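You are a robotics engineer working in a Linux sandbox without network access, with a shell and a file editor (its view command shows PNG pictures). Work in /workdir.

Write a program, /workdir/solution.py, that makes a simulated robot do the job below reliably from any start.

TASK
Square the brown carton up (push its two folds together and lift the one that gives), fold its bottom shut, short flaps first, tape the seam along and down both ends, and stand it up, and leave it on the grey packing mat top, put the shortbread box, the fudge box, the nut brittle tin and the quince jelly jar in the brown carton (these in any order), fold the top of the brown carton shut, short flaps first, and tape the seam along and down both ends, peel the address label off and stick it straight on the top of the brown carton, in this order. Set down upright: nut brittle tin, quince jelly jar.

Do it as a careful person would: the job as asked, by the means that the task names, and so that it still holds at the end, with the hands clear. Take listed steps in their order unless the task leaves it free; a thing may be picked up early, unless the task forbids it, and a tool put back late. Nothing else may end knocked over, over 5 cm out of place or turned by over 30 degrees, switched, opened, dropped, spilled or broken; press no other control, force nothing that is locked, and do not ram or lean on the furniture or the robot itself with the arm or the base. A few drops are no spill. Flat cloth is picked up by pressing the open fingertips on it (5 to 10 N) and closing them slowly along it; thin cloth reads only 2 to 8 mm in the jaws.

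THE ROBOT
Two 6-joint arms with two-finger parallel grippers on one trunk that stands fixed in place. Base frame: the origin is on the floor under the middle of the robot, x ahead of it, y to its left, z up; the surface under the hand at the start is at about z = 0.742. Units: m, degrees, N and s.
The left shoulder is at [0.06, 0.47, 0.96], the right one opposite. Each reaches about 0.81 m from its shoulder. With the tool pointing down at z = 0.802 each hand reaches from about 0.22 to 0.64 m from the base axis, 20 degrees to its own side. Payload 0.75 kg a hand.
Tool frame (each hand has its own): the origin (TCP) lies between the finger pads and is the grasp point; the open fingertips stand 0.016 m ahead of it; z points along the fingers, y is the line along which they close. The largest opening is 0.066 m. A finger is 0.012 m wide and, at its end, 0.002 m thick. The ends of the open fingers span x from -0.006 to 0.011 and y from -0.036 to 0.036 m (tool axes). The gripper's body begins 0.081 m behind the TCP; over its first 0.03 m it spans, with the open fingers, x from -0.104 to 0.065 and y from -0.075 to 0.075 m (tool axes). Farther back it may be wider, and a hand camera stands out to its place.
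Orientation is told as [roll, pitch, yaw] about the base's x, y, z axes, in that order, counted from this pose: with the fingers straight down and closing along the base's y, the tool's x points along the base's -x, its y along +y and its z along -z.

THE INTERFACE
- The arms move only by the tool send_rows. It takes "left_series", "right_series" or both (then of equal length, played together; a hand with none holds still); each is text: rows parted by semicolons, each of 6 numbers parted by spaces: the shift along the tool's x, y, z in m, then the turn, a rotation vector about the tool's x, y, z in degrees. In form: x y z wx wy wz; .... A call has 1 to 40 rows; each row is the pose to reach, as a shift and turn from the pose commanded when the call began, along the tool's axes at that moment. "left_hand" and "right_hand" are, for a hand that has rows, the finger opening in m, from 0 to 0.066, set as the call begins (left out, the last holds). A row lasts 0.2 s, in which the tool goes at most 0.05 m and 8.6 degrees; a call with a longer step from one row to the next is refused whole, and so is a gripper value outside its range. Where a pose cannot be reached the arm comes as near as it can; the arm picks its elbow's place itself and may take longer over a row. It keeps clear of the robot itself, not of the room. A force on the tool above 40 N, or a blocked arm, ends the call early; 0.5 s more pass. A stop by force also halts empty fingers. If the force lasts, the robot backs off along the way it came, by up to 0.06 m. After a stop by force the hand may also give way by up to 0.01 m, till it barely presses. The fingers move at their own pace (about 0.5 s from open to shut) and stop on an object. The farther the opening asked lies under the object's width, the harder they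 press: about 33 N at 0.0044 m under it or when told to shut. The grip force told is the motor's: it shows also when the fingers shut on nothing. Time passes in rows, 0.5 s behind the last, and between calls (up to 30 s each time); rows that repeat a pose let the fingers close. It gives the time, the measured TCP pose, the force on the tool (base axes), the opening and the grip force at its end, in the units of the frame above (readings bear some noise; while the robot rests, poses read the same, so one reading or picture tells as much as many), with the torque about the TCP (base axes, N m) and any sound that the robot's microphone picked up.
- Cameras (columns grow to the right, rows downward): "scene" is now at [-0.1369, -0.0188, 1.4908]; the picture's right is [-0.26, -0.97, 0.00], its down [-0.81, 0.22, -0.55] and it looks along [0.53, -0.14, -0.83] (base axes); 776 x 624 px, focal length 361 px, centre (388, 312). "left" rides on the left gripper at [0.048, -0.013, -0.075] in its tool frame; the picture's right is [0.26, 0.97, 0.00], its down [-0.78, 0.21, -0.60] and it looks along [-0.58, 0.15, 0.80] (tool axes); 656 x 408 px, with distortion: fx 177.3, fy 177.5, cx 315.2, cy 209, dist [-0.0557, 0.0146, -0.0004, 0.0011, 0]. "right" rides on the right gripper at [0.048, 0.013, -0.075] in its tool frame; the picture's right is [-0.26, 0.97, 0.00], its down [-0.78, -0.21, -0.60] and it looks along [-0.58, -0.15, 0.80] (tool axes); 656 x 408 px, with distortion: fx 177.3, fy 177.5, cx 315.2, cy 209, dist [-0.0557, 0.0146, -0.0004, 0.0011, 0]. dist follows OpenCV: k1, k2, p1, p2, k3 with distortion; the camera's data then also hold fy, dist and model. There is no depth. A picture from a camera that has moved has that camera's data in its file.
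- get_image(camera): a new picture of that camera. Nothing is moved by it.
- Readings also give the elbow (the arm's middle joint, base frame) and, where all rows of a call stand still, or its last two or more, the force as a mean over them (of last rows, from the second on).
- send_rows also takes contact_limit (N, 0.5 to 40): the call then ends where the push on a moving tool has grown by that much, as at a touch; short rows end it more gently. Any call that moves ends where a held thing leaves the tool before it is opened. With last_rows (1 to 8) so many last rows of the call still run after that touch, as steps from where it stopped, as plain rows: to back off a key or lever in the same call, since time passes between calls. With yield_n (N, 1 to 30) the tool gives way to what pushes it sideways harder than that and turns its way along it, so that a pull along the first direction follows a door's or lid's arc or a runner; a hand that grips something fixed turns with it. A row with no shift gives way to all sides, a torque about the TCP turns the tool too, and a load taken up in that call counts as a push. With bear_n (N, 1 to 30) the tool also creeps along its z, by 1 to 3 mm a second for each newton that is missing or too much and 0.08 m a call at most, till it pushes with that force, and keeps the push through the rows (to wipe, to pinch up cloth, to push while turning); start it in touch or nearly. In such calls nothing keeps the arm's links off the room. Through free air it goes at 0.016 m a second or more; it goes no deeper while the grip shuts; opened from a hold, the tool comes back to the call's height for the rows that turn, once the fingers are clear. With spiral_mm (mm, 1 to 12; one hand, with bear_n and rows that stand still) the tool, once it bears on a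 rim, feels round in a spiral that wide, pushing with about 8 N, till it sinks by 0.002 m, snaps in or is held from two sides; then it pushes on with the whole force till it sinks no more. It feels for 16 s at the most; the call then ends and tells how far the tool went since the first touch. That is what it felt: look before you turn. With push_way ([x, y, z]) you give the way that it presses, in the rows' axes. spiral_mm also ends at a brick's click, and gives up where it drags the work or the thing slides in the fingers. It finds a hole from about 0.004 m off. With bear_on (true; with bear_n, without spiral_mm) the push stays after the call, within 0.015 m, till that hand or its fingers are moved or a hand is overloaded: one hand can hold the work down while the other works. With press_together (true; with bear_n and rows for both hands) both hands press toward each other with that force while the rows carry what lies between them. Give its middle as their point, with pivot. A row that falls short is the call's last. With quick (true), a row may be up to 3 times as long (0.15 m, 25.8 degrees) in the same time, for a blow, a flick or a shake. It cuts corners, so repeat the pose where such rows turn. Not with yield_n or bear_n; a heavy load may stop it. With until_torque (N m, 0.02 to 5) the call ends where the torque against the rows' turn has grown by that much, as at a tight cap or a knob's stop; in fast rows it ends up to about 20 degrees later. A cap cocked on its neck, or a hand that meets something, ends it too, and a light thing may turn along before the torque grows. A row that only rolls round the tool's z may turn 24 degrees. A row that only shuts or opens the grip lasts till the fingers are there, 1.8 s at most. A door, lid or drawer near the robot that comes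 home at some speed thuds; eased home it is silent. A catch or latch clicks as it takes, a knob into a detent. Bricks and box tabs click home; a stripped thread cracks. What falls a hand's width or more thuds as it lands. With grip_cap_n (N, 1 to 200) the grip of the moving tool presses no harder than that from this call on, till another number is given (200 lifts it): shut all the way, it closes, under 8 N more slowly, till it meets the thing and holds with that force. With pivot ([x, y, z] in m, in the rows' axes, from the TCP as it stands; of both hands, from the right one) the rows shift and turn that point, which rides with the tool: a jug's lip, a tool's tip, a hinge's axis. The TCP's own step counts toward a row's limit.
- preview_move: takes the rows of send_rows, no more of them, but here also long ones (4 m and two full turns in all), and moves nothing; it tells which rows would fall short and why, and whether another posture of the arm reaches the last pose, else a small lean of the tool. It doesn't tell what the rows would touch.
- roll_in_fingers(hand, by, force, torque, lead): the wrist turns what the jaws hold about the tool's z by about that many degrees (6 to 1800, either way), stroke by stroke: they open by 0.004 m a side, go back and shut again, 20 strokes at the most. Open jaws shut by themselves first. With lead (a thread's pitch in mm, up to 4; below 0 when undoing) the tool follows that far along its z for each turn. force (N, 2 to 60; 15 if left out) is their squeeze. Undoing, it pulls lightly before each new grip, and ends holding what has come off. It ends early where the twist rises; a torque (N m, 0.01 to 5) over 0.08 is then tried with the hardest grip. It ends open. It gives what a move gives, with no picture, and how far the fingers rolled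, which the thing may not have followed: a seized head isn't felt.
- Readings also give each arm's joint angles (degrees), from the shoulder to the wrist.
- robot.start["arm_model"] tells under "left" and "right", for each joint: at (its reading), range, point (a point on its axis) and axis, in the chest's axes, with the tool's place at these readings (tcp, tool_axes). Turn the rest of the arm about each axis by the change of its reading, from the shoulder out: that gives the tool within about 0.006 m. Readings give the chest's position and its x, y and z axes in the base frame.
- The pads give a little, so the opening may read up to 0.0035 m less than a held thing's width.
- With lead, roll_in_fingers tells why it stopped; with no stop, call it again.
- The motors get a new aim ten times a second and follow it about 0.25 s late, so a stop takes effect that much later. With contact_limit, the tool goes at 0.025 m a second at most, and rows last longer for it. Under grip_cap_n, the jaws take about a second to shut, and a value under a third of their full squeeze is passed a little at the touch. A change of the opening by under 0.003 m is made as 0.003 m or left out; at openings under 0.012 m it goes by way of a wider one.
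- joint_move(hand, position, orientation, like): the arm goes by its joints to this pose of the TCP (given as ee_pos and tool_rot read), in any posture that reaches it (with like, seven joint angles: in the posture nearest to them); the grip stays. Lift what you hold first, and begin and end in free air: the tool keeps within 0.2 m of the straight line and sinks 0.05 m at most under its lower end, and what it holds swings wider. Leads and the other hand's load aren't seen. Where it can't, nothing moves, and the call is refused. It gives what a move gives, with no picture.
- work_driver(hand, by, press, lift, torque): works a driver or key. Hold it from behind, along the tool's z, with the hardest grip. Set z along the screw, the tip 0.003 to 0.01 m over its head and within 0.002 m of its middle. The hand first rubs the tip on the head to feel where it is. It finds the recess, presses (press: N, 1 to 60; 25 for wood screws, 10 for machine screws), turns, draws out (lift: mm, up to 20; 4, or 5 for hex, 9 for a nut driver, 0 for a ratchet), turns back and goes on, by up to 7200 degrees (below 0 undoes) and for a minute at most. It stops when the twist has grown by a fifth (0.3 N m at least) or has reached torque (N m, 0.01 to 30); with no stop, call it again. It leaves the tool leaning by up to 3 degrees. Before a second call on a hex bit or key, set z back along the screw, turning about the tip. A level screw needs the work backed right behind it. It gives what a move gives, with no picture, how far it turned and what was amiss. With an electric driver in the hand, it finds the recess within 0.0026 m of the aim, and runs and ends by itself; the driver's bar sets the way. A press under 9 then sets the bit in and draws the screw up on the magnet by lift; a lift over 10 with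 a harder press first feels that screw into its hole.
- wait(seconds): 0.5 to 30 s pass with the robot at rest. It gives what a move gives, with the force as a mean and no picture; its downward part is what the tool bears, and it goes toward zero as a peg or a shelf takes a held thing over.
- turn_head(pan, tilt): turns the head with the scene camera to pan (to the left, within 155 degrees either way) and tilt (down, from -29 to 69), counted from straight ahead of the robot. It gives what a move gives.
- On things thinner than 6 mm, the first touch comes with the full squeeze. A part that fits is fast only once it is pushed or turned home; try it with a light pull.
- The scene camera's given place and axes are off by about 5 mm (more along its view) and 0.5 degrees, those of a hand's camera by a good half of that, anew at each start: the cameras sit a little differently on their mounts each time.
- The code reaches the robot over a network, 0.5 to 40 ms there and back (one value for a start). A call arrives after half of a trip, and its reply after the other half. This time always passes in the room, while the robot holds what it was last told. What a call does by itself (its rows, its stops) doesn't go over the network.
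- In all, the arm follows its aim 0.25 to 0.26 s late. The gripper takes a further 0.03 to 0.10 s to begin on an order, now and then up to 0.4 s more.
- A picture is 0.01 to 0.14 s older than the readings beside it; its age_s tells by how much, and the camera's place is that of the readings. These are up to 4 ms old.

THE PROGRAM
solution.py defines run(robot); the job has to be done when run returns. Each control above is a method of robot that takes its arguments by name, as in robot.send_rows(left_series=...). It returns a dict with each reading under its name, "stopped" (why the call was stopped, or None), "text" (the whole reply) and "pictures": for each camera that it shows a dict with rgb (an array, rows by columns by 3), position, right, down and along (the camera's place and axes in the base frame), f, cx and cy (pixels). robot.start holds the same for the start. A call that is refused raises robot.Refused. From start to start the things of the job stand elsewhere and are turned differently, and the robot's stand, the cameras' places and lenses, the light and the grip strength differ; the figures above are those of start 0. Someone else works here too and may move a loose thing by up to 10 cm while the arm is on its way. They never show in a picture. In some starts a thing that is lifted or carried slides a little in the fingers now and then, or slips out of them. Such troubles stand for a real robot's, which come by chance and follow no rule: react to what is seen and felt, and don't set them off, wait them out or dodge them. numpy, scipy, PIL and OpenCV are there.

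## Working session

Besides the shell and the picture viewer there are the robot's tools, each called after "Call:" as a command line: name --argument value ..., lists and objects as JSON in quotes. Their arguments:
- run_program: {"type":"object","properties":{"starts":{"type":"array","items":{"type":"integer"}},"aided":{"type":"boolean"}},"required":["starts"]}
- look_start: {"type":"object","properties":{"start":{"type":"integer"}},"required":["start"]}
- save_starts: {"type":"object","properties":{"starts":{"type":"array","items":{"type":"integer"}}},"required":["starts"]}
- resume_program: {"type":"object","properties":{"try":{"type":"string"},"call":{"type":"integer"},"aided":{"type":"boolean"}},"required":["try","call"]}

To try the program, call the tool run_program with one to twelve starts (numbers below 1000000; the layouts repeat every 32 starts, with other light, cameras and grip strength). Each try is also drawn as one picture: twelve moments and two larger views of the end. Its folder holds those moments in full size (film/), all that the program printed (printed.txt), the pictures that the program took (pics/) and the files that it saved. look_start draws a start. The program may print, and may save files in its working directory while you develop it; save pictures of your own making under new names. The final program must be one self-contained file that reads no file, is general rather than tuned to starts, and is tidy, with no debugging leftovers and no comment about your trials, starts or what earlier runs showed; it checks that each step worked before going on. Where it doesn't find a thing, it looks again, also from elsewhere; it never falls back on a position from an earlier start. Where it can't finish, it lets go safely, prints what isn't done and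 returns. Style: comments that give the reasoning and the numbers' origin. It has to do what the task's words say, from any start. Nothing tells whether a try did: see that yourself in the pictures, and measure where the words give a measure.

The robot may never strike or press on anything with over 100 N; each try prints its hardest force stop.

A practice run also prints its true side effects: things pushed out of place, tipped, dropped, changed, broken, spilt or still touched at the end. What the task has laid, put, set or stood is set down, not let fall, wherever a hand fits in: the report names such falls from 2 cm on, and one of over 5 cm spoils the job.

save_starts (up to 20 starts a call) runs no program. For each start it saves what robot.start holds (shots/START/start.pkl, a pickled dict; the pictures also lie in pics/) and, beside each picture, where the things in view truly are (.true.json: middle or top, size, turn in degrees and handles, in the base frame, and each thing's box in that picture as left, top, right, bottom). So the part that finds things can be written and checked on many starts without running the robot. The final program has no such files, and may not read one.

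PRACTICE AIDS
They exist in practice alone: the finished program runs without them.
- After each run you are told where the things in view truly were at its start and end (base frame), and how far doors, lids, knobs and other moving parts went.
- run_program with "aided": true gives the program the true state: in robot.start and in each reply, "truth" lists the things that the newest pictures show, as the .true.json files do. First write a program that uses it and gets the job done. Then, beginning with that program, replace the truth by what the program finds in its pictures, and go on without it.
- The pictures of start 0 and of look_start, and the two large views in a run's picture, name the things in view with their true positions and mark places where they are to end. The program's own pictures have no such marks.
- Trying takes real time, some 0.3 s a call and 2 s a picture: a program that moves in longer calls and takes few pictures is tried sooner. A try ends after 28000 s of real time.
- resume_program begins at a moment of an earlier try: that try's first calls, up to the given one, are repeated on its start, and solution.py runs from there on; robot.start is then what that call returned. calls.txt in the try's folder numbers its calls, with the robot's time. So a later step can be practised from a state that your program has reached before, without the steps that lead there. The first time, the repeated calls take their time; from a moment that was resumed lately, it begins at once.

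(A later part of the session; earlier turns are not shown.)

```bash
cd /workdir; cat dev/dbg.py dev/dbgrun.py dev/fake.py; cat dev/carton.py
```

```text
import time, pickle, os, glob, json, traceback
np.set_printoptions(precision=4, suppress=True, linewidth=200)
_log = open('log.txt', 'w', buffering=1)
def log(*a): print(*[(np.round(x, 4) if isinstance(x, (np.ndarray, float)) else x) for x in a], file=_log)
def why(hand, poses, obstacles, q):
    poses = [p[:2] for p in poses]
    poses = poses[:1] + [pose for a, b in zip(poses, poses[1:]) for pose in between(a, b, steps_between(a, b, 0.05, 12))]; L = []
    for k, pose in enumerate(poses):
        n = solve_joints(hand, *pose, q)
        m = np.minimum(n - JOINT_LOW, JOINT_HIGH - n); L += [(m.min(), 'q%d' % (m.argmin() + 1), k), (35 - np.abs(n - q).max(), 'step', k), (abs(n[4]) - 4 if n[4] * q[4] > 0 else -2.5, 'singular', k)]; q = n
        for j, o in enumerate((table, *obstacles)):
            d = o(outline(*pose)); L += [(1000 * d.min(), 'obst%d pt%s' % (j, GRIPPER[d.argmin()].round(2)), k), (1000 * (o((pose[0] - pose[1][:, 2] * 0.2)[None])[0] - 0.06), 'wrist obst%d' % j, k)]
    L += [(1000 * finger_room(poses, 0.06, [o]), 'finger ' + o.name, 0) for o in obstacles if isinstance(o, Thing)]
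    v = min(L); return '<- %s at %d/%d' % (v[1], v[2], len(poses))
QUIET = {'transfer'}; TRUTH = {'n': 0}; FAKE = bool(os.environ.get('FAKE')); PLANNING = [0]; OFFSET = [0]; SPY = []; T0 = time.time()
def call_no(): return OFFSET[0] + SPY[0].n
def ints(v): return '[' + ' '.join('%.0f' % (x + 1e-3) for x in np.ravel(v)) + ']'
def brief(c): return 'c%s yaw%.0f zt%.0f sk%.0f f%s' % (ints(1000 * c.centre), c.yaw, math.degrees(math.acos(np.clip(c.R[2, 2], -1, 1))), c.skew, ints(c.flaps))
def off(b): return np.r_[b.mat[:2] - true_mat()[:2], 0]
def keep(kind, b, view, *data):
    os.makedirs('views', exist_ok=True)
    pickle.dump(dict(kind=kind, png=cv2.imencode('.png', np.uint8(view.rgb[:, :, ::-1]))[1], free=np.packbits(view.free > 0), pose=view.pose, focal=view.focal, middle=view.middle,
                     mat=b.mat, off=off(b), data=freeze(data), truth={k: v for k, v in TRUTH.items() if k == 'n' or v['n'] == TRUTH['n']}, carton=freeze(b.carton)),
                open('views/%04d_%s.pkl' % (call_no(), kind), 'wb'))
def true_thing(k):
    x = TRUTH.get({'tape gun': 'red tape gun'}.get(k, k))
    if k == 'label feeder': x = TRUTH.get('address label'); return x and Feeder(k, *(vec(*x['centre']) + .026 * flat(x['yaw'] + 90))[:2], x['yaw'] + 90)
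    if k == 'tape gun': return x and Gun(k, *(vec(*x['centre']) + rz(x['yaw']) @ vec(.0375, .009, 0))[:2], x['yaw'])
    return x and Thing(k, *x['centre'][:2], x['yaw'])
def terr(b, t):
    x = true_thing(t.name); return 'err%s' % ints(np.r_[1000 * (t.foot - x.foot - off(b))[:2], 0 if len(t.yaws()) == 1 else wrap(t.yaw - x.yaw, 180)]) if x else ''
def note(*a):
    k = a[0]
    if k == 'choose':
        if a[2] not in QUIET and not PLANNING[0]: log(a[1][0], a[2], 'room %.0f' % a[3][0], a[3][1] and [x for x in a[3][1] if not isinstance(x, Thing)], None if a[3][2] is None else ints(a[3][2]), why(a[1], a[4](*a[3][1]), a[5], a[3][2]) if a[3][2] is not None and a[3][0] < 3 else '')
    elif k == 'calibration': log('mat', a[2], 'scene', a[3], 'kept', len(a[5]), 'of', len(a[1][3]), *['\n%s %s' % (h, a[4][h].round(3)) for h in HANDS])
    elif k == 'glide': print(a[1][2], end=' ', file=_log)
    elif k == 'jump':
        if a[2] > 1 or a[4] < 0.01: log('jump', a[1], a[2], '%.3f %.3f' % a[3:])
    elif k in ('shot', 'adjust'): pass
    elif k == 'place': log('PLACE', 'room %.0f' % a[4][0], a[4][1] and 'nr %d %s' % (a[3].index(a[4][1]), brief(a[4][1])))
    elif k == 'carton':
        b, view, guesses, c, shown = a[1:]; t = true_box() if len(TRUTH) > 1 else None; e = ''
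        if t: t = like(t, c); e = 'err%s f%s' % (ints(np.r_[1000 * (c.centre - t.centre - off(b)), turn_between(t.R, c.R) @ t.R[2], c.skew - t.skew]), ints((c.flaps - t.flaps)[:4]))
        log('#%d SEE' % call_no(), brief(c), 'shown %.2f' % shown, e); keep(k, b, view, guesses, c, shown, t)
    elif k in ('thing', 'recheck'):
        b, view, t, score = a[1:]; log('#%d' % call_no(), k, t.name, ints(np.r_[1000 * t.foot[:2], t.yaw]), 'score %.2f' % score, terr(b, t)); keep(k + '_' + t.name[:3], b, view, t, score)
    elif k == 'hold':
        b, view, hold, match = a[1:]; HOLD[:] = hold, match, true_hold(b, hold); keep(k, b, view, *HOLD)
    elif k == 'station':
        b, c, hold, st = a[1:]; top, seam = c.lid(); o = []
        for h in HOLD[0], HOLD[2]:
            if h:
                g = placed(b.pose('right'), relative(h, (np.zeros(3), np.eye(3)))); r = g[0] + g[1] @ ROLLER - top
                o += [ints([1000 * r @ seam, 1000 * r @ np.cross(seam, EZ), 1000 * r[2], math.degrees(math.atan2(-g[1][2, 0], -g[1][:, 0] @ seam)), math.degrees(g[1][2, 2])])]
        log('#%d st' % call_no(), ints(vec(*st) * (1000, 1000, 1, 1, 1)), *o, 'm%.2f' % HOLD[1], 'F' + ints(b.force('right')), ' '.join(HEARD)); HEARD.clear()
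    else: log(*a)
HOLD = [None, 0, None]; HEARD = []
def true_hold(b, hold):
    g = TRUTH.get('red tape gun')
    if not g or g['n'] != TRUTH['n']: return None
    prior = placed(b.pose('right'), relative(hold, (np.zeros(3), np.eye(3)))); c, h = vec(*g['centre']) + off(b), vec(*g['handles'][0]) + off(b)
    def res(w):
        R = turn(w) @ prior[1]
        return np.r_[1000 * (R @ vec(0.0938, 0.0169, 0) - (c - h)), wrap(heading(R[:, 0]) - g['yaw']) * math.hypot(*R[:2, 0]), math.degrees(math.acos(np.clip(R[2, 2], -1, 1))) - g['tilt'], 0.05 * w]
    R = turn(least_squares(res, np.zeros(3)).x) @ prior[1]
    return relative((c + R @ vec(0.0375, 0.009, 0), R), b.pose('right'))
class Spy:
    def __init__(s, r): s.r = r; s.start = r.start; s.Refused = r.Refused; s.n = 0; s.note(r.start); SPY.append(s)
    def note(s, rep):
        t = rep.get('truth') or []
        if isinstance(t, dict): t = t['things']
        for x in t: TRUTH[x['name']] = dict(x, n=s.n)
        TRUTH['n'] = s.n
    def __getattr__(s, name):
        def f(**k):
            rep = getattr(s.r, name)(**k); s.n += 1; s.note(rep)
            if rep.get('stopped'): log('STOP', call_no(), rep['stopped'][:110])
            for l in rep['text'].split('\n'):
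                if l.startswith('heard: ') and ('rip' in l or 'snap' in l): HEARD.append(l[7:])
                elif l and l != 'taken' and 'joints allow' not in l and 'stops so far' not in l and not l.startswith(('stopped in', 'time_s', 'left_', 'right_', 'chest', 'head pan')): log('TEXT', call_no(), l[:160])
            return rep
        return f
def snap(b, name, *cams):
    for cam in () if FAKE or b.mat is None else cams: keep(name + '_' + cam, b, look(b, cam))
    if HEARD: log('heard', *HEARD); HEARD.clear()
SIDES = ('front', 'right', 'back', 'left'); LAST = [None]
def true_box(T=None):
    """carton frame: x A->B, y front->back, z toward the BOTTOM end"""
    T = T or TRUTH; n = T['n']; pts = []; skew = LAST[0].skew if LAST[0] else 2.0; flaps = LAST[0].flaps.copy() if LAST[0] else np.zeros(8)
    fresh = {k: x for k, x in T.items() if k != 'n' and x['n'] == n}
    for i, s in enumerate(SIDES):
        x = fresh.get('brown carton %s wall' % s)
        if x: skew = 180 - x['now'] if s == 'back' else x['now']
    m = Carton((0, 0, 0), np.eye(3), skew)
    for i, s in enumerate(SIDES):
        x = fresh.get('brown carton %s wall' % s if i else 'brown carton')
        if x: pts.append((m.wall(i)[0] + 0.002 * m.wall(i)[2], x['centre']))
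        for j, e in ((i, 'bottom'), (i + 4, 'top')):
            x = fresh.get('brown carton %s %s flap' % (s, e))
            if x:
                flaps[j] = x['now']; h, d, _ = m.flap(j, x['now']); pts += [(h, x['pivot']), (h + d * 0.0375, x['centre']), (h + m.wall(i)[1] * (0.1 if j > 3 else -0.1), vec(*x['pivot']) + 0.1 * vec(*x['axis']))]
    if len(pts) < 3: return LAST[0]
    a, c = (np.array(v, float) for v in zip(*pts)); R = Rotation.align_vectors(c - c.mean(0), a - a.mean(0))[0].as_matrix()
    LAST[0] = Carton(c.mean(0) - R @ a.mean(0), R, skew, flaps); return LAST[0]
def flipped(c):
    return Carton(c.centre, c.R @ rx(180), 180 - c.skew, c.flaps[[6, 5, 4, 7, 2, 1, 0, 3]])
def half_turned(c):
    return Carton(c.centre, c.R @ rz(180), c.skew, c.flaps[[2, 3, 0, 1, 6, 7, 4, 5]])
def like(c, prior):
    return max((c, flipped(c), half_turned(c), half_turned(flipped(c))), key=lambda k: np.trace(k.R.T @ prior.R))
def show(b, tag='', thing=None):
    if FAKE: return
    o = []; c = true_box() if len(TRUTH) > 1 else None
    if c and not thing: o.append(brief(like(c, b.carton)))
    x = TRUTH.get(getattr(thing, 'name', thing))
    if x and x['n'] == TRUTH['n']: o.append('%s y%.0f t%s' % (ints(1000 * vec(*x['centre'])), x['yaw'], x.get('tilt')))
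    log('#%d' % call_no(), tag, *o, '|', *['%s e%s F%s w%.0f' % (h[0], ints(b.lag(h) * 1000), ints(b.force(h)), 1000 * b.opening(h)) for h in HANDS if np.linalg.norm(b.goal(h)[0] - PARK[h][0]) > 0.02])
def start_no():
    return int(os.environ.get('FAKE') or os.getcwd().split('start')[-1].split('_')[0])
_static = {}
def static():
    if not _static: _static.update({t['name']: t for f in sorted(glob.glob('/workdir/shots/%d/pics/*.true.json' % (start_no() % 32))) for t in json.load(open(f))['things']})
    return _static
def true_mat(): return vec(*static()['grey packing mat top']['top'])
def freeze(v):
    if isinstance(v, (Carton, Thing, Arm)): return ('@', type(v).__name__, dict(vars(v)))
    if isinstance(v, dict): return {k: freeze(x) for k, x in v.items()}
    if isinstance(v, (list, tuple)): return type(v)(freeze(x) for x in v)
    return v
def thaw(v):
    if isinstance(v, tuple) and len(v) == 3 and isinstance(v[0], str) and v[0] == '@': o = object.__new__(globals()[v[1]]); vars(o).update(v[2]); return o
    if isinstance(v, dict): return {k: thaw(x) for k, x in v.items()}
    if isinstance(v, (list, tuple)): return type(v)(thaw(x) for x in v)
    return v
def peer(b):
    """dev: look at the far wall with a hand"""
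    if FAKE: return
    top, t = b.carton.lid(); point = top - 0.114 * t - 0.03 * EZ
    for hand in ('right', 'left'):
        def look_at_it(side, rise, far, az, tilt, roll):
            R = aim(heading(point - SHOULDER[hand]) + az, tilt, roll)
            return [put(point + far * (flat(heading(-t) + side) * cos(rise) + EZ * sin(rise)), R, CAMERA_AT[hand])]
        def sees(o):
            p, R = look_at_it(*o)[0]; d = unit(R.T @ (point - p) - CAMERA_AT[hand]); return d @ CAMERA_ALONG[hand] > cos(35) and d[0] < -0.6 and p[2] > 0.86
        try: plan = b.choose(hand, look_at_it, filter(sees, product((0, 25, -25, 50, -50), (45, 55), (0.19, 0.23), (0, 45, -45, 90, -90), (10, 30, 50), range(-150, 180, 30))), [b.carton], enough=8, least=3)
        except Stuck: continue
        b.begin(hand, plan); b.grip(hand, 0.066); snap(b, 'far', hand); park(b, hand); return


_best_place = best_place
def best_place(b, options, *planners):
    def quiet(planner):
        def f(trial):
            PLANNING[0] += 1
            try: return planner(trial)
            finally: PLANNING[0] -= 1
        return f
    t = time.time(); r = _best_place(b, options, *[quiet(p) for p in planners])
    if time.time() - t > 10: log('slow planning %.0f' % (time.time() - t))
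    return r
if FAKE:
    def calibrate(b): b.mat = vec(*true_mat()[:2], 0); park(b, *HANDS)
    def see_carton(b, *others):
        if not b.gun_home:
            i = static()['brown carton inside']; b.carton = lying(*(vec(*i['top']) + rz(i['yaw']) @ vec(0.075, 0.045, 0))[:2], i['yaw'], 2); log(brief(b.carton))
        return b.carton
    def see_things(b, *names):
        for k in names:
            if k not in b.things: b.things[k] = true_thing(k)
    def recheck(b, hand, thing): return thing
    def see_hold(b, hold): return hold
STAGE = [0]; GOES = 3
_finish = finish
def finish(b):
    _finish(b)
    if not FAKE: mark(b, STAGE[0], '--- sub')
def mark(b, k, tag='=== MARK'):
    b.wait(0.5); log(tag, k, STAGES[k][0] if k < len(STAGES) and tag[0] == '=' else '', 'call', call_no(), 't %.0f' % b.now['time_s'], 'real %.0f' % (time.time() - T0))
    pickle.dump(dict(t=b.now['time_s'], p=b.now['left_ee_pos'] + b.now['right_ee_pos'], n=call_no(), k=k, last=freeze(LAST[0]), body=freeze({n: v for n, v in vars(b).items() if n not in ('robot', 'now')})), open('mark_%d.pkl' % k if tag[0] == '=' else 'mark_%d_%d.pkl' % (k, call_no()), 'wb'))
def run(robot):
    b = Body(Spy(robot)); first = 0
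    if b.now['time_s'] > 0.5 or os.environ.get('MARK'):
        def cost(f):
            m = pickle.load(open(f, 'rb'))
            return abs(m['t'] - b.now['time_s']) / 3 + 200 * np.abs(vec(*m['p']) - vec(*b.now['left_ee_pos'], *b.now['right_ee_pos'])).max() if 'body' in m else 1e9
        f = os.environ.get('MARK') or min(sorted(glob.glob('/workdir/runs/*_start%d/mark_*.pkl' % start_no()))[::-1], key=cost); m = pickle.load(open(f, 'rb'))
        vars(b).update(thaw(m['body'])); OFFSET[0] = m['n']; LAST[0] = thaw(m['last']); first = m['k']; log('resumed', f, cost(f))
        if FAKE:
            for h in HANDS: robot.cmd[h] = b.arm[h].command; robot.q[h] = b.arm[h].q
            b.wait(1)
    for k in range(first, min(UNTIL, len(STAGES))):
        STAGE[0] = k
        try:
            if not work_at(b, *STAGES[k]): log('GAVE UP'); return
        except Exception: log('CRASH', traceback.format_exc()); raise
        mark(b, k + 1)
"""dry run: python3 dev/fake.py START  (ideal arms, static world, table stops the fingertips)"""
import sys, os, json, pickle, runpy, glob, traceback
sys.path.insert(0, '/workdir/dev')
from base import *
N = int(sys.argv[1]); os.environ['FAKE'] = str(N); os.makedirs('/workdir/tmp/fake/%d' % N, exist_ok=True); os.chdir('/workdir/tmp/fake/%d' % N)
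S = pickle.load(open(f'/workdir/shots/{N % 32}/start.pkl', 'rb'))
things = {}
for f in glob.glob(f'/workdir/shots/{N % 32}/pics/*.true.json'):
    for t in json.load(open(f))['things']: things[t['name']] = t
m = things['grey packing mat top']['top']
things.setdefault('red tape gun', dict(name='red tape gun', centre=[m[0] + 0.019, m[1] - 0.31, 0.769], yaw=5.0, tilt=0, handles=[[m[0] - 0.073, m[1] - 0.328, 0.769]]))
class Fake:
    class Refused(Exception): pass
    def __init__(s):
        s.start = dict(S, truth=list(things.values())); s.t = 0; s.n = 0
        s.cmd = {h: (vec(*S[h + '_ee_pos']), from_rpy(S[h + '_tool_rot'])) for h in HANDS}
        s.q = {h: np.delete(S[h + '_joint angles'], 2) for h in HANDS}; s.w = {h: 0.066 for h in HANDS}; s.way = {h: np.zeros(6) for h in HANDS}
    def reply(s):
        r = dict(S, stopped=None, text='', time_s=s.t, truth=list(things.values())); s.n += 1
        for h in HANDS:
            q = s.q[h] + joint_lag(h, s.q[h], s.way[h]); p, R = links(h, q)[2:]
            low = min((p + R @ vec(0.002, y, 0.016))[2] for y in (-s.w[h] / 2 - .002, s.w[h] / 2 + .002)); p = p + EZ * max(0, 0.743 - low)
            r.update({h + '_ee_pos': list(p), h + '_tool_rot': list(to_rpy(R)), h + '_opening': s.w[h], h + '_joint angles': list(np.insert(q, 2, 0))})
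        return r
    def send_rows(s, **k):
        for h in HANDS:
            if h + '_series' in k:
                p0, R0 = s.cmd[h]; rows = k[h + '_series'].split(';'); s.w[h] = k.get(h + '_hand', s.w[h])
                for row in rows:
                    v = vec(*map(float, row.split())); s.cmd[h] = (p0 + R0 @ v[:3], R0 @ turn(v[3:])); q = solve_joints(h, *s.cmd[h], s.q[h])
                    if np.abs(q - s.q[h]).max() > 25: print('FAST JOINT', s.n, h, s.q[h].round(), q.round())
                    s.way[h] = np.clip(s.way[h] + (q - s.q[h]) / 0.15, -1, 1); s.q[h] = q
        s.t += 0.2 * len(rows) + 0.5; return s.reply()
    def joint_move(s, hand, position, orientation, like):
        s.cmd[hand] = (vec(*position), from_rpy(orientation)); s.q[hand] = solve_joints(hand, *s.cmd[hand], np.delete(like, 2)); s.t += 2; s.way[hand] *= 0; return s.reply()
    def get_image(s, camera): return dict(S, text='', stopped=None, truth=list(things.values()))
    def turn_head(s, **k): return s.reply()
    def wait(s, seconds): s.t += seconds; return s.reply()
F = Fake()
try: runpy.run_path('/workdir/solution.py')['run'](F); print('fake', N, 'ok: calls', F.n, 'time %.0f' % F.t)
except Exception: print('fake', N, 'calls', F.n, ''.join(l for l in traceback.format_exc().splitlines(True) if 'solution.py' not in l and '^^' not in l)[-900:])


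# ---------------------------------------------------------------- the carton

LONG, SHORT, FLAP, BOARD, SLOT = 0.22, 0.15, 0.075, 0.004, 0.002
HINGE = (0.051, 0.047)  # long and short flaps hinge this far from the walls' middle


CUBE = np.array(list(product((-1, 1), repeat=3)))


def vertices(middles, axes, halves):
    """The eight corners of each of some blocks."""
    return middles[:, None] + (CUBE * halves[:, None]) @ axes.transpose(0, 2, 1)


class Carton:
    """Where the carton is and how it is folded.

    Its x runs along a long wall and its z toward the end that is being worked on. Walls 0 to 3
    go round z, the long ones first and third; `skew` is the angle inside corner 0. Flap angles
    (0 straight, 90 shut) are listed for the +z end, then for the other end.
    """

    def __init__(self, centre, R, skew=90.0, flaps=np.zeros(8)):
        self.centre, self.R, self.skew, self.flaps = vec(*centre), R, skew, vec(*flaps)

    def but(self, **changes):
        return Carton(**{**vars(self), **changes})

    @property
    def yaw(self):
        return heading(self.R[:, 0])

    @property
    def upright(self):
        return self.R[2, 2] > 0.9

    def corner(self, i):
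        along, across = ((-1, -1), (1, -1), (1, 1), (-1, 1))[i % 4]
        return self.centre + self.R @ (along * LONG * EX + across * SHORT * flat(self.skew)) / 2

    def wall(self, i):
        """Middle of the wall's inner face, its direction and its outward normal."""
        a, b = self.corner(i), self.corner(i + 1)
        return (a + b) / 2, unit(b - a), np.cross(unit(b - a), self.R[:, 2])

    def flap(self, i, angle=None):
        """Middle of the hinge, the way from there to the free edge, and the outer face's normal."""
        middle, _, out = self.wall(i)
        end = self.R[:, 2] * (1 if i < 4 else -1)
        angle = self.flaps[i] if angle is None else angle
        return (middle + end * HINGE[i % 2] + out * BOARD / 2,
                end * cos(angle) - out * sin(angle), out * cos(angle) + end * sin(angle))

    def boards(self):
        """Middles, axes and half sizes of the four walls and the eight flaps."""
        along = np.array([EX, flat(self.skew), -EX, -flat(self.skew)] * 3)
        out = along[:, [1, 0, 2]] * (1, -1, 0)
        end = np.repeat([EZ, EZ, -EZ], 4, axis=0)
        angle = np.radians(np.r_[np.zeros(4), self.flaps])[:, None]
        way, normal = end * np.cos(angle) - out * np.sin(angle), out * np.cos(angle) + end * np.sin(angle)
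        length, hinge = np.tile((LONG, SHORT), 6), np.tile(HINGE, 6)
        middles = (out * BOARD - np.roll(along * length[:, None], -1, axis=0)) / 2
        middles[4:] += (end * hinge[:, None] + way * FLAP / 2)[4:]
        halves = np.column_stack([length / 2, hinge, np.full(12, BOARD / 2)])
        halves[4:, 0] -= SLOT
        halves[4:, 1] = FLAP / 2
        return self.centre + middles @ self.R.T, self.R @ np.stack([along, way, normal], axis=2), halves

    def lowest(self):
        return vertices(*self.boards())[..., 2].min()

    def grounded(self):
        return self.but(centre=self.centre + (MAT - self.lowest()) * EZ)

    def folded(self, angle, *which):
        return self.but(flaps=[angle if i in which else now for i, now in enumerate(self.flaps)])

    def moved(self, x, y, yaw):
        """The carton elsewhere; a half turn makes no odds to it, so it turns the short way."""
        return self.but(centre=(x, y, self.centre[2]), R=rz(wrap(yaw - self.yaw, 180)) @ self.R)

    def from_other_end(self):
        """The same carton, with its z toward the other end."""
        return Carton(self.centre, self.R @ rx(180), 180 - self.skew, self.flaps[[6, 5, 4, 7, 2, 1, 0, 3]])

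    def is_near(self, other, distance, angle):
        return np.linalg.norm(self.centre - other.centre) < distance and np.linalg.norm(turn_between(self.R, other.R)) < angle

    def lid(self):
        """The middle of the shut end's outside, and the way along its seam toward the robot."""
        return self.centre + (HINGE[0] + BOARD / 2) * EZ, self.R[:, 0] * -np.sign(self.R[0, 0])

    def side_of(self, flaps, hand):
        """Which of these flaps faces this hand's side."""
        return max(flaps, key=lambda i: self.wall(i)[2] @ (EY if hand == "left" else -EY))

    def __call__(self, points):
        """The carton as an obstacle."""
        return np.min([outside(*(np.abs((points - middle) @ axes) - half).T)
                       for middle, axes, half in zip(*self.boards())], axis=0)


def lying(x, y, yaw, skew):
    """The carton on a long wall, x along `yaw` and its z to the right of that."""
    return Carton((x, y, MAT + BOARD + SHORT * sin(skew) / 2), rz(yaw) @ rx(90), skew)


def on_end(x, y, yaw, skew=90.0, legs=FLAP):
    """The carton with its z up, standing on its lower flaps' edges or (legs=0) on a shut end."""
    return Carton((x, y, MAT + max(legs, BOARD / 2) + HINGE[0]), rz(yaw), skew, [0] * 4 + [0 if legs else 90] * 4)
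```

```bash
cd /workdir; cat dev/see.py dev/find.py
```

```text
# ---------------------------------------------------------------- pictures

def blur(image, sigma):
    return cv2.GaussianBlur(image, (0, 0), sigma)


def sample(image, pixels):
    """Values between the pixels; 0 beyond the picture."""
    where = np.float32(pixels).reshape(-1, 1, 2)
    parts = [cv2.remap(image, where[i:i + 30000], None, cv2.INTER_LINEAR) for i in range(0, len(where), 30000)]
    return np.concatenate(parts).reshape(pixels.shape[:-1] + image.shape[2:])


def climb(score, start, steps, finest):
    """Pattern search for the highest score; the steps halve down to `finest` of their first size."""
    best, at, size = score(start), vec(*start), 1.0
    while size >= finest:
        before = best
        for step in np.diag(steps)[np.nonzero(steps)] * size:
            for way in (step, -step):
                tried = best
                while (value := score(at + way)) > best:
                    best, at = value, at + way
                if best > tried:
                    break
        if best == before:
            size /= 2
    return best, at


class View:
    """A picture freed of its lens's distortion, with its camera's pose."""

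    def __init__(self, picture):
        self.focal, self.middle = vec(picture["f"], picture.get("fy", picture["f"])), vec(picture["cx"], picture["cy"]) - 0.5
        axes = np.column_stack([picture["right"], picture["down"], picture["along"]])
        self.pose = self.told = vec(*picture["position"]), Rotation.from_matrix(axes).as_matrix()
        rgb = picture["rgb"]
        if picture.get("dist") is not None:
            rgb = cv2.undistort(rgb, np.vstack([np.column_stack([np.diag(self.focal), self.middle]), EZ]), vec(*picture["dist"]))
        self.rgb = np.float32(rgb)
        self.free = np.ones(rgb.shape[:2], np.float32)  # 0 where the robot is in the way

    def project(self, points, pose=None):
        p, R = pose or self.pose
        local = (points - p) @ R
        return self.middle + self.focal * local[..., :2] / np.maximum(local[..., 2:], 0.005)

    def onto(self, pixels, height):
        """Where the rays of these pixels meet a level plane."""
        rays = np.insert((pixels - self.middle) / self.focal, 2, 1.0, axis=-1) @ self.pose[1].T
        return self.pose[0] + rays * (height - self.pose[0][2]) / np.minimum(rays[..., 2:], -0.01)

    def normals(self, points, along, pose=None):
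        """Pixels of points on lines, and the lines' right-hand normals in the picture."""
        pixels = self.project(points, pose)
        run = self.project(points + 0.001 * along, pose) - pixels
        return pixels, run[..., ::-1] * (-1, 1) / (np.linalg.norm(run, axis=-1, keepdims=True) + 1e-9)

    def hide(self, solids, margin):
        """Mark what lies behind these convex solids."""
        covered = np.zeros(self.free.shape, np.uint8)
        for points in solids:
            cv2.fillConvexPoly(covered, cv2.convexHull(np.int32(self.project(points).clip(-9999, 9999))), 1)
        self.free[cv2.dilate(covered, np.ones((2 * margin + 1,) * 2, np.uint8)) > 0] = 0


class Stencil:
    """Evidence for a thing (-1 to 1 for each pixel) in a window around `point`, at twice the picture's size."""

    def __init__(self, view, evidence, point, radius):
        self.view = view
        half = int(radius * view.focal[0] / np.linalg.norm(point - view.pose[0]) * 2)
        self.origin = view.project(point) - half / 2
        grid = np.float32(self.origin + np.dstack(np.meshgrid(np.arange(2 * half), np.arange(2 * half))) / 2)
        self.evidence = cv2.remap(np.float32(evidence * view.free), grid, None, cv2.INTER_LINEAR)

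    def mask(self, solids):
        mask = np.zeros(self.evidence.shape, np.uint8)
        for points in solids:
            hull = cv2.convexHull(np.float32((self.view.project(points) - self.origin) * 2))
            cv2.fillConvexPoly(mask, np.int32(hull * 16), 1, cv2.LINE_8, 4)
        return mask

    def cover(self, solids):
        """The evidence inside the outline of these convex solids, in pixels."""
        mask = self.mask(solids)
        return cv2.mean(self.evidence, mask)[0] * cv2.countNonZero(mask) / 4


def finger_solids(pose, opening):
    """Both fingers as wedges, cut off ahead of the hand's camera, and grown by 2 mm."""
    wedge = np.array([(x, y, z) for z, xs, ys in ((0.018, (-0.008, 0.013), (-0.002, 0.006)), (-0.06, (-0.026, 0.048), (-0.002, 0.034)))
                      for x in xs for y in ys]) + (0, opening / 2, 0)
    return [pose[0] + (wedge * (1, side, 1)) @ pose[1].T for side in (1, -1)]


def arm_solids(hand, pose, q, opening):
    """Fingers, rail, camera with bracket, wrist and forearm, each roughly convex."""
    elbow, wrist = links(hand, q)[:2]
    root, parts = pose[0] - 0.11 * pose[1][:, 2], outline(*pose)
    rail = np.vstack([parts[:28], pose[0] + CUBE * (0.03, 0.065, 0.01) @ pose[1].T - 0.068 * pose[1][:, 2]])
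    return (finger_solids(pose, opening) + [rail, np.vstack([parts[28:], parts[28:] - 0.03 * pose[1][:, 2]])]
            + [np.vstack([a + 0.035 * CUBE, b + 0.03 * CUBE]) for a, b in ((wrist, root), (wrist, elbow))])


# ---------------------------------------------------------------- the mat as a yardstick
# The joints read up to 3 degrees off, which puts a fingertip 2 cm from where it is read. But these
# errors stay the same for a whole job, so pictures of the mat's edges from a few postures give them away.

MAT_HALF = vec(0.15, 0.21)


def mat_edges(x, y, yaw):
    """Points along the mat's edges, anticlockwise, and the edges' directions."""
    corners = np.array([(-1, -1), (1, -1), (1, 1), (-1, 1), (-1, -1)]) * MAT_HALF
    points = np.vstack([np.linspace(a, b, 32)[1:-1] for a, b in zip(corners, corners[1:])])
    along = np.repeat([EX, EY, -EX, -EY], 30, axis=0)
    return vec(x, y, MAT) + np.insert(points, 2, 0.0, axis=1) @ rz(yaw).T, along @ rz(yaw).T


def warmth(view, sigma):
    """Log of red over blue: wood and card are 0.75 warmer than the mat in any light."""
    smooth = np.log(blur(view.rgb, sigma) + 8)
    return smooth[..., 0] - smooth[..., 2]


def edge_score(view, warm, pixels, normals):
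    rise = sample(warm, pixels + 3 * normals) - sample(warm, pixels - 3 * normals)
    return (rise.clip(-0.1, 0.5) * sample(view.free, pixels + 3 * normals) * sample(view.free, pixels - 3 * normals)).sum(axis=-1)


def trace_mat(view, edges, pose, reach):
    """Which edge points are seen, and the pixel and normal of each, within `reach` of where they are expected."""
    pixels, normals = view.normals(*edges, pose)
    offsets = np.arange(-reach - 2, reach + 2.1, 0.5)
    line = pixels[:, None] + offsets[:, None] * normals[:, None]
    level, warm, free = (sample(image, line) for image in (blur(view.rgb[..., 0] - view.rgb[..., 2], 0.7), warmth(view, 0.7), view.free))
    rise = (level[:, 6:-2] - level[:, 2:-6]) * (warm[:, 8:] - warm[:, :-8] > 0.25) * (free[:, 8:] * free[:, :-8] > 0.99)
    peak = (rise * np.exp(-(offsets[4:-4] / reach) ** 2 / 2)).argmax(axis=1).clip(1, rise.shape[1] - 2)
    before, top, after = (rise[np.arange(len(peak)), peak + i] for i in (-1, 0, 1))
    seen = (before > 0) & (after > 0) & (top >= before) & (top > after)
    offset = offsets[4 + peak] + 0.25 * (after - before) / np.maximum(2 * top - before - after, 1e-6)
    return np.nonzero(seen)[0], (pixels + offset[:, None] * normals)[seen], normals[seen]


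def misfit(view, points, pose, trace):
    return ((view.project(points[trace[0]], pose) - trace[1]) * trace[2]).sum(axis=1)


def register(view, edges):
    """Trace the mat's edges in a view whose pose may be off by 8 degrees; None if they are not clear."""
    warm = warmth(view, 2.5)
    turns = [vec(0, 0, 0, *w) for w in product(range(-8, 9, 2), range(-8, 9, 2), range(-6, 7, 3))]
    by = max(turns, key=lambda by: edge_score(view, warm, *view.normals(*edges, nudged(view.pose, by))) - 0.2 * np.linalg.norm(by))
    for reach in (9, 6, 4, 3):
        trace = trace_mat(view, edges, nudged(view.pose, by), reach)
        if len(trace[0]) < 25:
            return None
        fit = least_squares(lambda by: np.r_[misfit(view, edges[0], nudged(view.pose, by), trace), by[:3] / 0.02, by[3:] / 6],
                            by, loss="cauchy", f_scale=reach / 6, x_scale=[0.003] * 3 + [1] * 3)
        by = fit.x
    good = np.abs(fit.fun[:-6]) < 0.7
    plausible = np.linalg.norm(by[:3]) < 0.04 and np.linalg.norm(by[3:]) < 10
    return [part[good] for part in trace] if plausible and good.sum() >= 25 else None


def find_mat(view):
    """The mat's middle and turn, from a search over all of the table that both arms reach."""
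    warm = warmth(view, 2.0)
    shifts = np.array([(x, y, 0) for x in np.arange(0.3, 0.66, 0.008) for y in np.arange(-0.45, 0.2, 0.008)])
    found = []
    for yaw in (-8, -4, 0, 4, 8):
        points, along = mat_edges(0, 0, yaw)
        scores = edge_score(view, warm, *view.normals(points + shifts[:, None], along))
        found.append((scores.max(), *shifts[scores.argmax(), :2], yaw))
    return climb(lambda at: edge_score(view, warm, *view.normals(*mat_edges(*at))), max(found)[1:], (0.004, 0.004, 2), 0.1)[1]


def adjust(mat, scene, shots):
    """Fit the mat's place, the scene camera's error and each arm's errors to all traces at once.

    `scene` is (view, trace) and `shots` lists (hand, joints, view, trace). Each arm has its nine
    errors and six for its camera's mount. The spreads are those given for this robot.
    """
    arm_spread = [1.5] * 6 + [0.003] * 3 + [0.003] * 3 + [0.3] * 3
    spread = vec(0.05, 0.05, 5, 0.005, 0.005, 0.008, 0.5, 0.5, 0.5, *arm_spread, *arm_spread)
    arms = {hand: Arm(hand) for hand in HANDS}

    def misfits(x):
        points, errors = mat_edges(*mat + x[:3])[0], dict(zip(HANDS, x[9:].reshape(2, 15)))
        for hand in HANDS:
            arms[hand].error = errors[hand][:9]
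        return [misfit(scene[0], points, nudged(scene[0].told, x[3:9]), scene[1])] + [
            misfit(view, points, nudged(arms[hand].truly(view.told, q), errors[hand][9:]), trace) for hand, q, view, trace in shots]

    while True:
        # Neighbouring edge points err alike, so they count as good to 0.6 pixels though they scatter by 0.15.
        x = spread * least_squares(lambda u: np.r_[np.concatenate(misfits(u * spread)) / 0.6, u], np.zeros(len(spread)), method="lm").x
        errors = [np.sqrt(np.mean(part ** 2)) for part in misfits(x)[1:]]
        note("adjust", np.round(errors, 2))
        if not shots or max(errors) < 0.6:
            return mat + x[:3], x[3:9], dict(zip(HANDS, x[9:].reshape(2, 15))), shots
        shots = [shot for shot, error in zip(shots, errors) if error < max(errors)]


CAMERA_AT = {"left": vec(0.048, -0.013, -0.075), "right": vec(0.048, 0.013, -0.075)}
CAMERA_ALONG = {"left": vec(-0.58, 0.15, 0.80), "right": vec(-0.58, -0.15, 0.80)}


def in_view(hand, pose, point):
    """Whether a point is well inside the hand camera's picture, and beyond the fingers."""
    way = unit(pose[1].T @ (point - pose[0]) - CAMERA_AT[hand])
    return way @ CAMERA_ALONG[hand] > cos(38) and way[0] > -0.45


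HEAD = {"pan": -5, "tilt": 50}
PARK = {"left": (vec(0.28, 0.40, 1.08), aim(-15, 10)), "right": (vec(0.28, -0.48, 1.08), aim(0, 10))}


def look(b, camera="scene", pan=None):
    """A new view, its pose corrected and the robot marked in it. With `pan` the head looks aside for it."""
    if pan is not None:
        b.robot.turn_head(**{**HEAD, "pan": pan})
    view = View(b.picture(camera))
    if pan is not None:
        b.robot.turn_head(**HEAD)
    view.pose = nudged(view.told if camera == "scene" else b.arm[camera].truly(view.told, b.joints(camera)), b.mount[camera])
    for hand in HANDS:
        solids = arm_solids(hand, b.pose(hand), b.joints(hand), b.opening(hand))
        view.hide(solids[:2] if hand == camera else solids, 3)
    return view


def sighting_poses(hand, mat, count):
    """Postures as unlike each other as can be, high over the table, from which the hand sees the mat."""
    def surroundings(points):
        return np.minimum(points[:, 2] - 0.88, mat[0] + 0.2 - points[:, 0])

    found = []
    for x, y, turned, tilt, roll in product((0.28, 0.46), (-0.15, 0.05, 0.25), (-60, -20, 20, 60), (10, 35, 65), range(-160, 200, 40)):
        p = vec(x, mat[1] + y, 0.98)
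        R = aim(heading(p - SHOULDER[hand]) + turned, tilt, roll)
        if in_view(hand, (p, R), vec(*mat[:2], MAT)):
            q = rate_route(hand, [(p, R)], [surroundings], least=10)[1]
            found += [] if q is None else [q]
    found, chosen = np.array(found), [0]
    while len(chosen) < count:
        chosen.append(cdist(np.exp(1j * np.radians(found)).view(float) * np.repeat((3, 3, 3, 1, 1.5, 1), 2),
                            np.exp(1j * np.radians(found[chosen])).view(float) * np.repeat((3, 3, 3, 1, 1.5, 1), 2)).min(axis=1).argmax())
    return list(found[chosen])


def calibrate(b):
    """Find the mat, then learn from its edges how far off the cameras and the joints' readings are."""
    b.robot.turn_head(**HEAD)
    park(b, *HANDS)
    for pan in (None, -20, 10):
        scene = look(b, pan=pan)
        mat = find_mat(scene)
        if traced := register(scene, mat_edges(*mat)):
            break
    else:
        raise Stuck("the packing mat is not to be seen")
    shots = []
    for hand in HANDS:
        postures = sighting_poses(hand, mat, 18)
        # The carton hides much of the mat, so some pictures are of no use; seven good ones are plenty.
        while postures and sum(shot[0] == hand for shot in shots) < 7:
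            q = postures.pop(np.argmin([np.abs(q - b.arm[hand].q).max() for q in postures[:max(1, len(postures) - 10)]]))
            if b.by_joints(hand, q):
                b.wait(0.5)
                view = look(b, hand)
                trace = register(view, mat_edges(*mat))
                shots += [(hand, b.joints(hand), view, trace)] if trace else []
                note('shot', hand, q.round(), trace and len(trace[0]))
        park(b, hand)
    b.mat, b.mount["scene"], errors, kept = adjust(mat, (scene, traced), shots)
    note('calibration', (mat, scene, traced, shots), b.mat, b.mount['scene'], errors, kept)
    for hand in HANDS:
        if sum(shot[0] == hand for shot in kept) < 4:
            raise Stuck("the %s hand's camera does not make out the mat" % hand)
        b.arm[hand].error, b.mount[hand] = errors[hand][:9], errors[hand][9:]
    b.take_over(HANDS)


# ---------------------------------------------------------------- finding things

# A block's twelve edges: the two axes whose faces meet there, the signs of these faces, the edge's own axis.
BLOCK_EDGES = np.array([(a, b, sa, sb, 3 - a - b) for a, b in ((0, 1), (0, 2), (1, 2)) for sa in (1, -1) for sb in (1, -1)])


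def seen_edges(blocks, eye, ridges=False):
    """Points on the blocks' unhidden outlines, and the piece of edge that each stands for."""
    middles, axes, halves = blocks
    local = np.einsum("bi,bij->bj", eye - middles, axes)
    a, b, sa, sb, c = BLOCK_EDGES.T
    first, second = local[:, a] * sa > halves[:, a], local[:, b] * sb > halves[:, b]
    block, edge = np.nonzero((first | second if ridges else first ^ second) & (halves[:, c] > BOARD))
    arms = (axes * halves[:, None]).transpose(0, 2, 1)
    run = arms[block, c[edge]]
    points = middles[block] + arms[block, a[edge]] * sa[edge, None] + arms[block, b[edge]] * sb[edge, None]
    points = (points[:, None] + np.linspace(-0.9, 0.9, 10)[:, None] * run[:, None]).reshape(-1, 3)
    rays = (points - eye) @ axes
    near, far = ((sign * np.sign(rays) * (halves[:, None] - 0.0002) - local[:, None]) / (rays + 1e-12) for sign in (-1, 1))
    seen = ~(near.max(axis=2) < np.minimum(far.min(axis=2), 1)).any(axis=0)
    return points[seen], np.repeat(run / 5, 10, axis=0)[seen]


class Edges:
    """Where the picture's colour steps, and in which direction: as a doubled angle, so that either sign counts."""

    def __init__(self, view):
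        self.view = view
        r, g, b = np.moveaxis(np.log(blur(view.rgb, 0.6) + 20), 2, 0)
        # Card and wood differ more in hue than in brightness, and hue is grainier.
        dy, dx = np.gradient(np.array([g, blur(2.5 * (r - g), 0.7), blur(1.5 * (b - g), 0.7)]), axis=(1, 2))
        size = np.sqrt((dx ** 2 + dy ** 2).sum(axis=0))
        field = np.dstack([(dx ** 2 - dy ** 2).sum(axis=0), (2 * dx * dy).sum(axis=0)]) / ((size + 1e-6) * (size + 0.1))[..., None]
        # Taking off the local mean leaves nothing of the wood's grain.
        self.fine, self.coarse = ((blur(field, sigma) - blur(field, 5)) * view.free[..., None] for sigma in (0.5, 1.8))

    def along(self, points, pieces, coarse=False):
        """The length (pixels) of these pieces of edge, weighted by how clearly each shows."""
        pixels = self.view.project(points)
        u, v = np.moveaxis(self.view.project(points + pieces) - pixels, -1, 0)
        field = sample(self.coarse if coarse else self.fine, pixels)
        return ((field[..., 0] * (v * v - u * u) - 2 * field[..., 1] * u * v) / (np.hypot(u, v) + 1e-6)).sum(axis=-1)

    def length(self, points, pieces):
        """The length (pixels) of as much of these pieces as is in view."""
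        pixels = self.view.project(points)
        return np.linalg.norm(self.view.project(points + pieces) - pixels, axis=1) @ sample(self.view.free, pixels).clip(0.3)


def card_evidence(view, mat):
    """1 where something warm covers the mat, -1 on all that is grey or cool, 0 on what may be wood."""
    on_mat = np.zeros(view.free.shape, np.uint8)
    cv2.fillConvexPoly(on_mat, cv2.convexHull(np.int32(view.project(mat_edges(*mat)[0]).round())), 1)
    on_mat = cv2.erode(on_mat, np.ones((3, 3), np.uint8)) > 0
    warm = warmth(view, 0.7)
    evidence = ((warm - np.percentile(warm[on_mat & (view.free > 0)], 6) - 0.35) / 0.15).clip(-1, 1)
    return np.where(on_mat, evidence, np.minimum(evidence, 0))


def find_carton(view, mat, guesses, reach=0.1, turns=range(-30, 31, 6), skews=(0, -14, 14)):
    """From guesses at how the carton stands and is folded: the best fit, and the share of its edges that show."""
    edges, eye = Edges(view), view.pose[0]
    stencil = Stencil(view, card_evidence(view, mat), guesses[0].centre, 0.4)

    def score(carton, guess, coarse=True):
        # Edges that do not show count against a fit. A flap seen edge on or face on shows little of its angle, so straying from the guess costs too.
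        blocks = carton.boards()
        outlines = seen_edges(blocks, eye)
        return (edges.along(*outlines, coarse) * (2.2 if coarse else 1) - 0.2 * edges.length(*outlines) + 0.06 * stencil.cover(vertices(*blocks))
                - 0.5 * np.abs(carton.flaps - guess.flaps).sum() - 0.3 * abs(carton.skew - guess.skew))

    def varied(carton, by):
        return carton.but(centre=carton.centre + (*by[:2], 0), R=rz(by[2]) @ carton.R, skew=abs(carton.skew + by[3]),
                          flaps=carton.flaps + (*by[4:], 0, 0, 0, 0)).grounded()

    def refined(carton, guess, steps, finest, coarse=True):
        return varied(carton, climb(lambda by: score(varied(carton, by), guess, coarse), np.zeros(8), steps, finest)[1])

    grid = np.arange(-reach, reach + 0.001, 0.007)
    shifts = np.array([(x, y, 0) for x in grid for y in grid if math.hypot(x, y) <= reach])
    fits = []
    for guess in guesses:
        peaks = []
        # Until an end is shut, the walls may lean otherwise than guessed.
        loose = guess.flaps[[0, 4]].max() < 60
        for turned, skewed in product(turns, [by for by in skews if by == 0 or loose and 15 < guess.skew + by < 110]):
            points, pieces = seen_edges(varied(guess, vec(0, 0, turned, skewed, 0, 0, 0, 0)).boards(), eye)
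            scores = edges.along(points[::2] + shifts[:, None], pieces[::2], True)
            for _ in range(3):
                best = shifts[scores.argmax()]
                peaks.append(varied(guess, vec(*best[:2], turned, skewed, 0, 0, 0, 0)))
                scores[np.linalg.norm(shifts - best, axis=1) < 0.02] = -np.inf
        for carton in [guess] + sorted(peaks, key=lambda peak: -score(peak, guess))[:3]:
            carton = refined(carton, guess, (0.004, 0.004, 2, 4, 0, 0, 0, 0), 0.5)
            for i in range(4 * guess.upright):
                carton = max((carton.folded(carton.flaps[i] + by, i) for by in range(-48, 49, 6)), key=lambda option: score(option, guess))
            fits.append((refined(carton, guess, (0.004, 0.004, 2, 4, *[5 * guess.upright] * 4), 0.5), guess))
    carton, guess = max(fits, key=lambda fit: score(*fit) - 150 * np.linalg.norm(fit[0].centre - fit[1].centre))
    carton = refined(carton, guess, (0.002, 0.002, 1, 2, *[3 * guess.upright] * 4), 0.2, False)
    outlines = seen_edges(carton.boards(), eye)
    return carton, edges.along(*outlines) / edges.length(*outlines)


def circle(pose, radius, count=36):
    """Points round a circle in a frame's x-y plane, and the piece of edge that each stands for."""
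    ring = np.array([flat(angle) for angle in np.arange(count) * 360 / count])
    return pose[0] + radius * ring @ pose[1].T, 2 * math.pi * radius / count * np.cross(EZ, ring) @ pose[1].T


def tints(view, mat):
    """Redness, blueness, brightness and what parts brown (above 0) from yellow.

    They are logarithms, counted from the mat's grey so as to be free of the light and the camera.
    """
    logs = np.log(blur(view.rgb, 0.8) + 8)
    spots = vec(*mat[:2], MAT) + np.array([(x, y, 0) for x in np.linspace(-0.145, 0.145, 30) for y in np.linspace(-0.205, 0.205, 40)])
    pixels = view.project(spots)
    found = sample(logs, pixels)[sample(view.free, pixels) > 0.99]
    warm = found[:, 0] - found[:, 2]
    r, g, b = np.moveaxis(logs - np.median(found[warm < np.percentile(warm, 6) + 0.15], axis=0), 2, 0)
    return r - g, b - g, g, r - g + 0.4 * (b - g)
```

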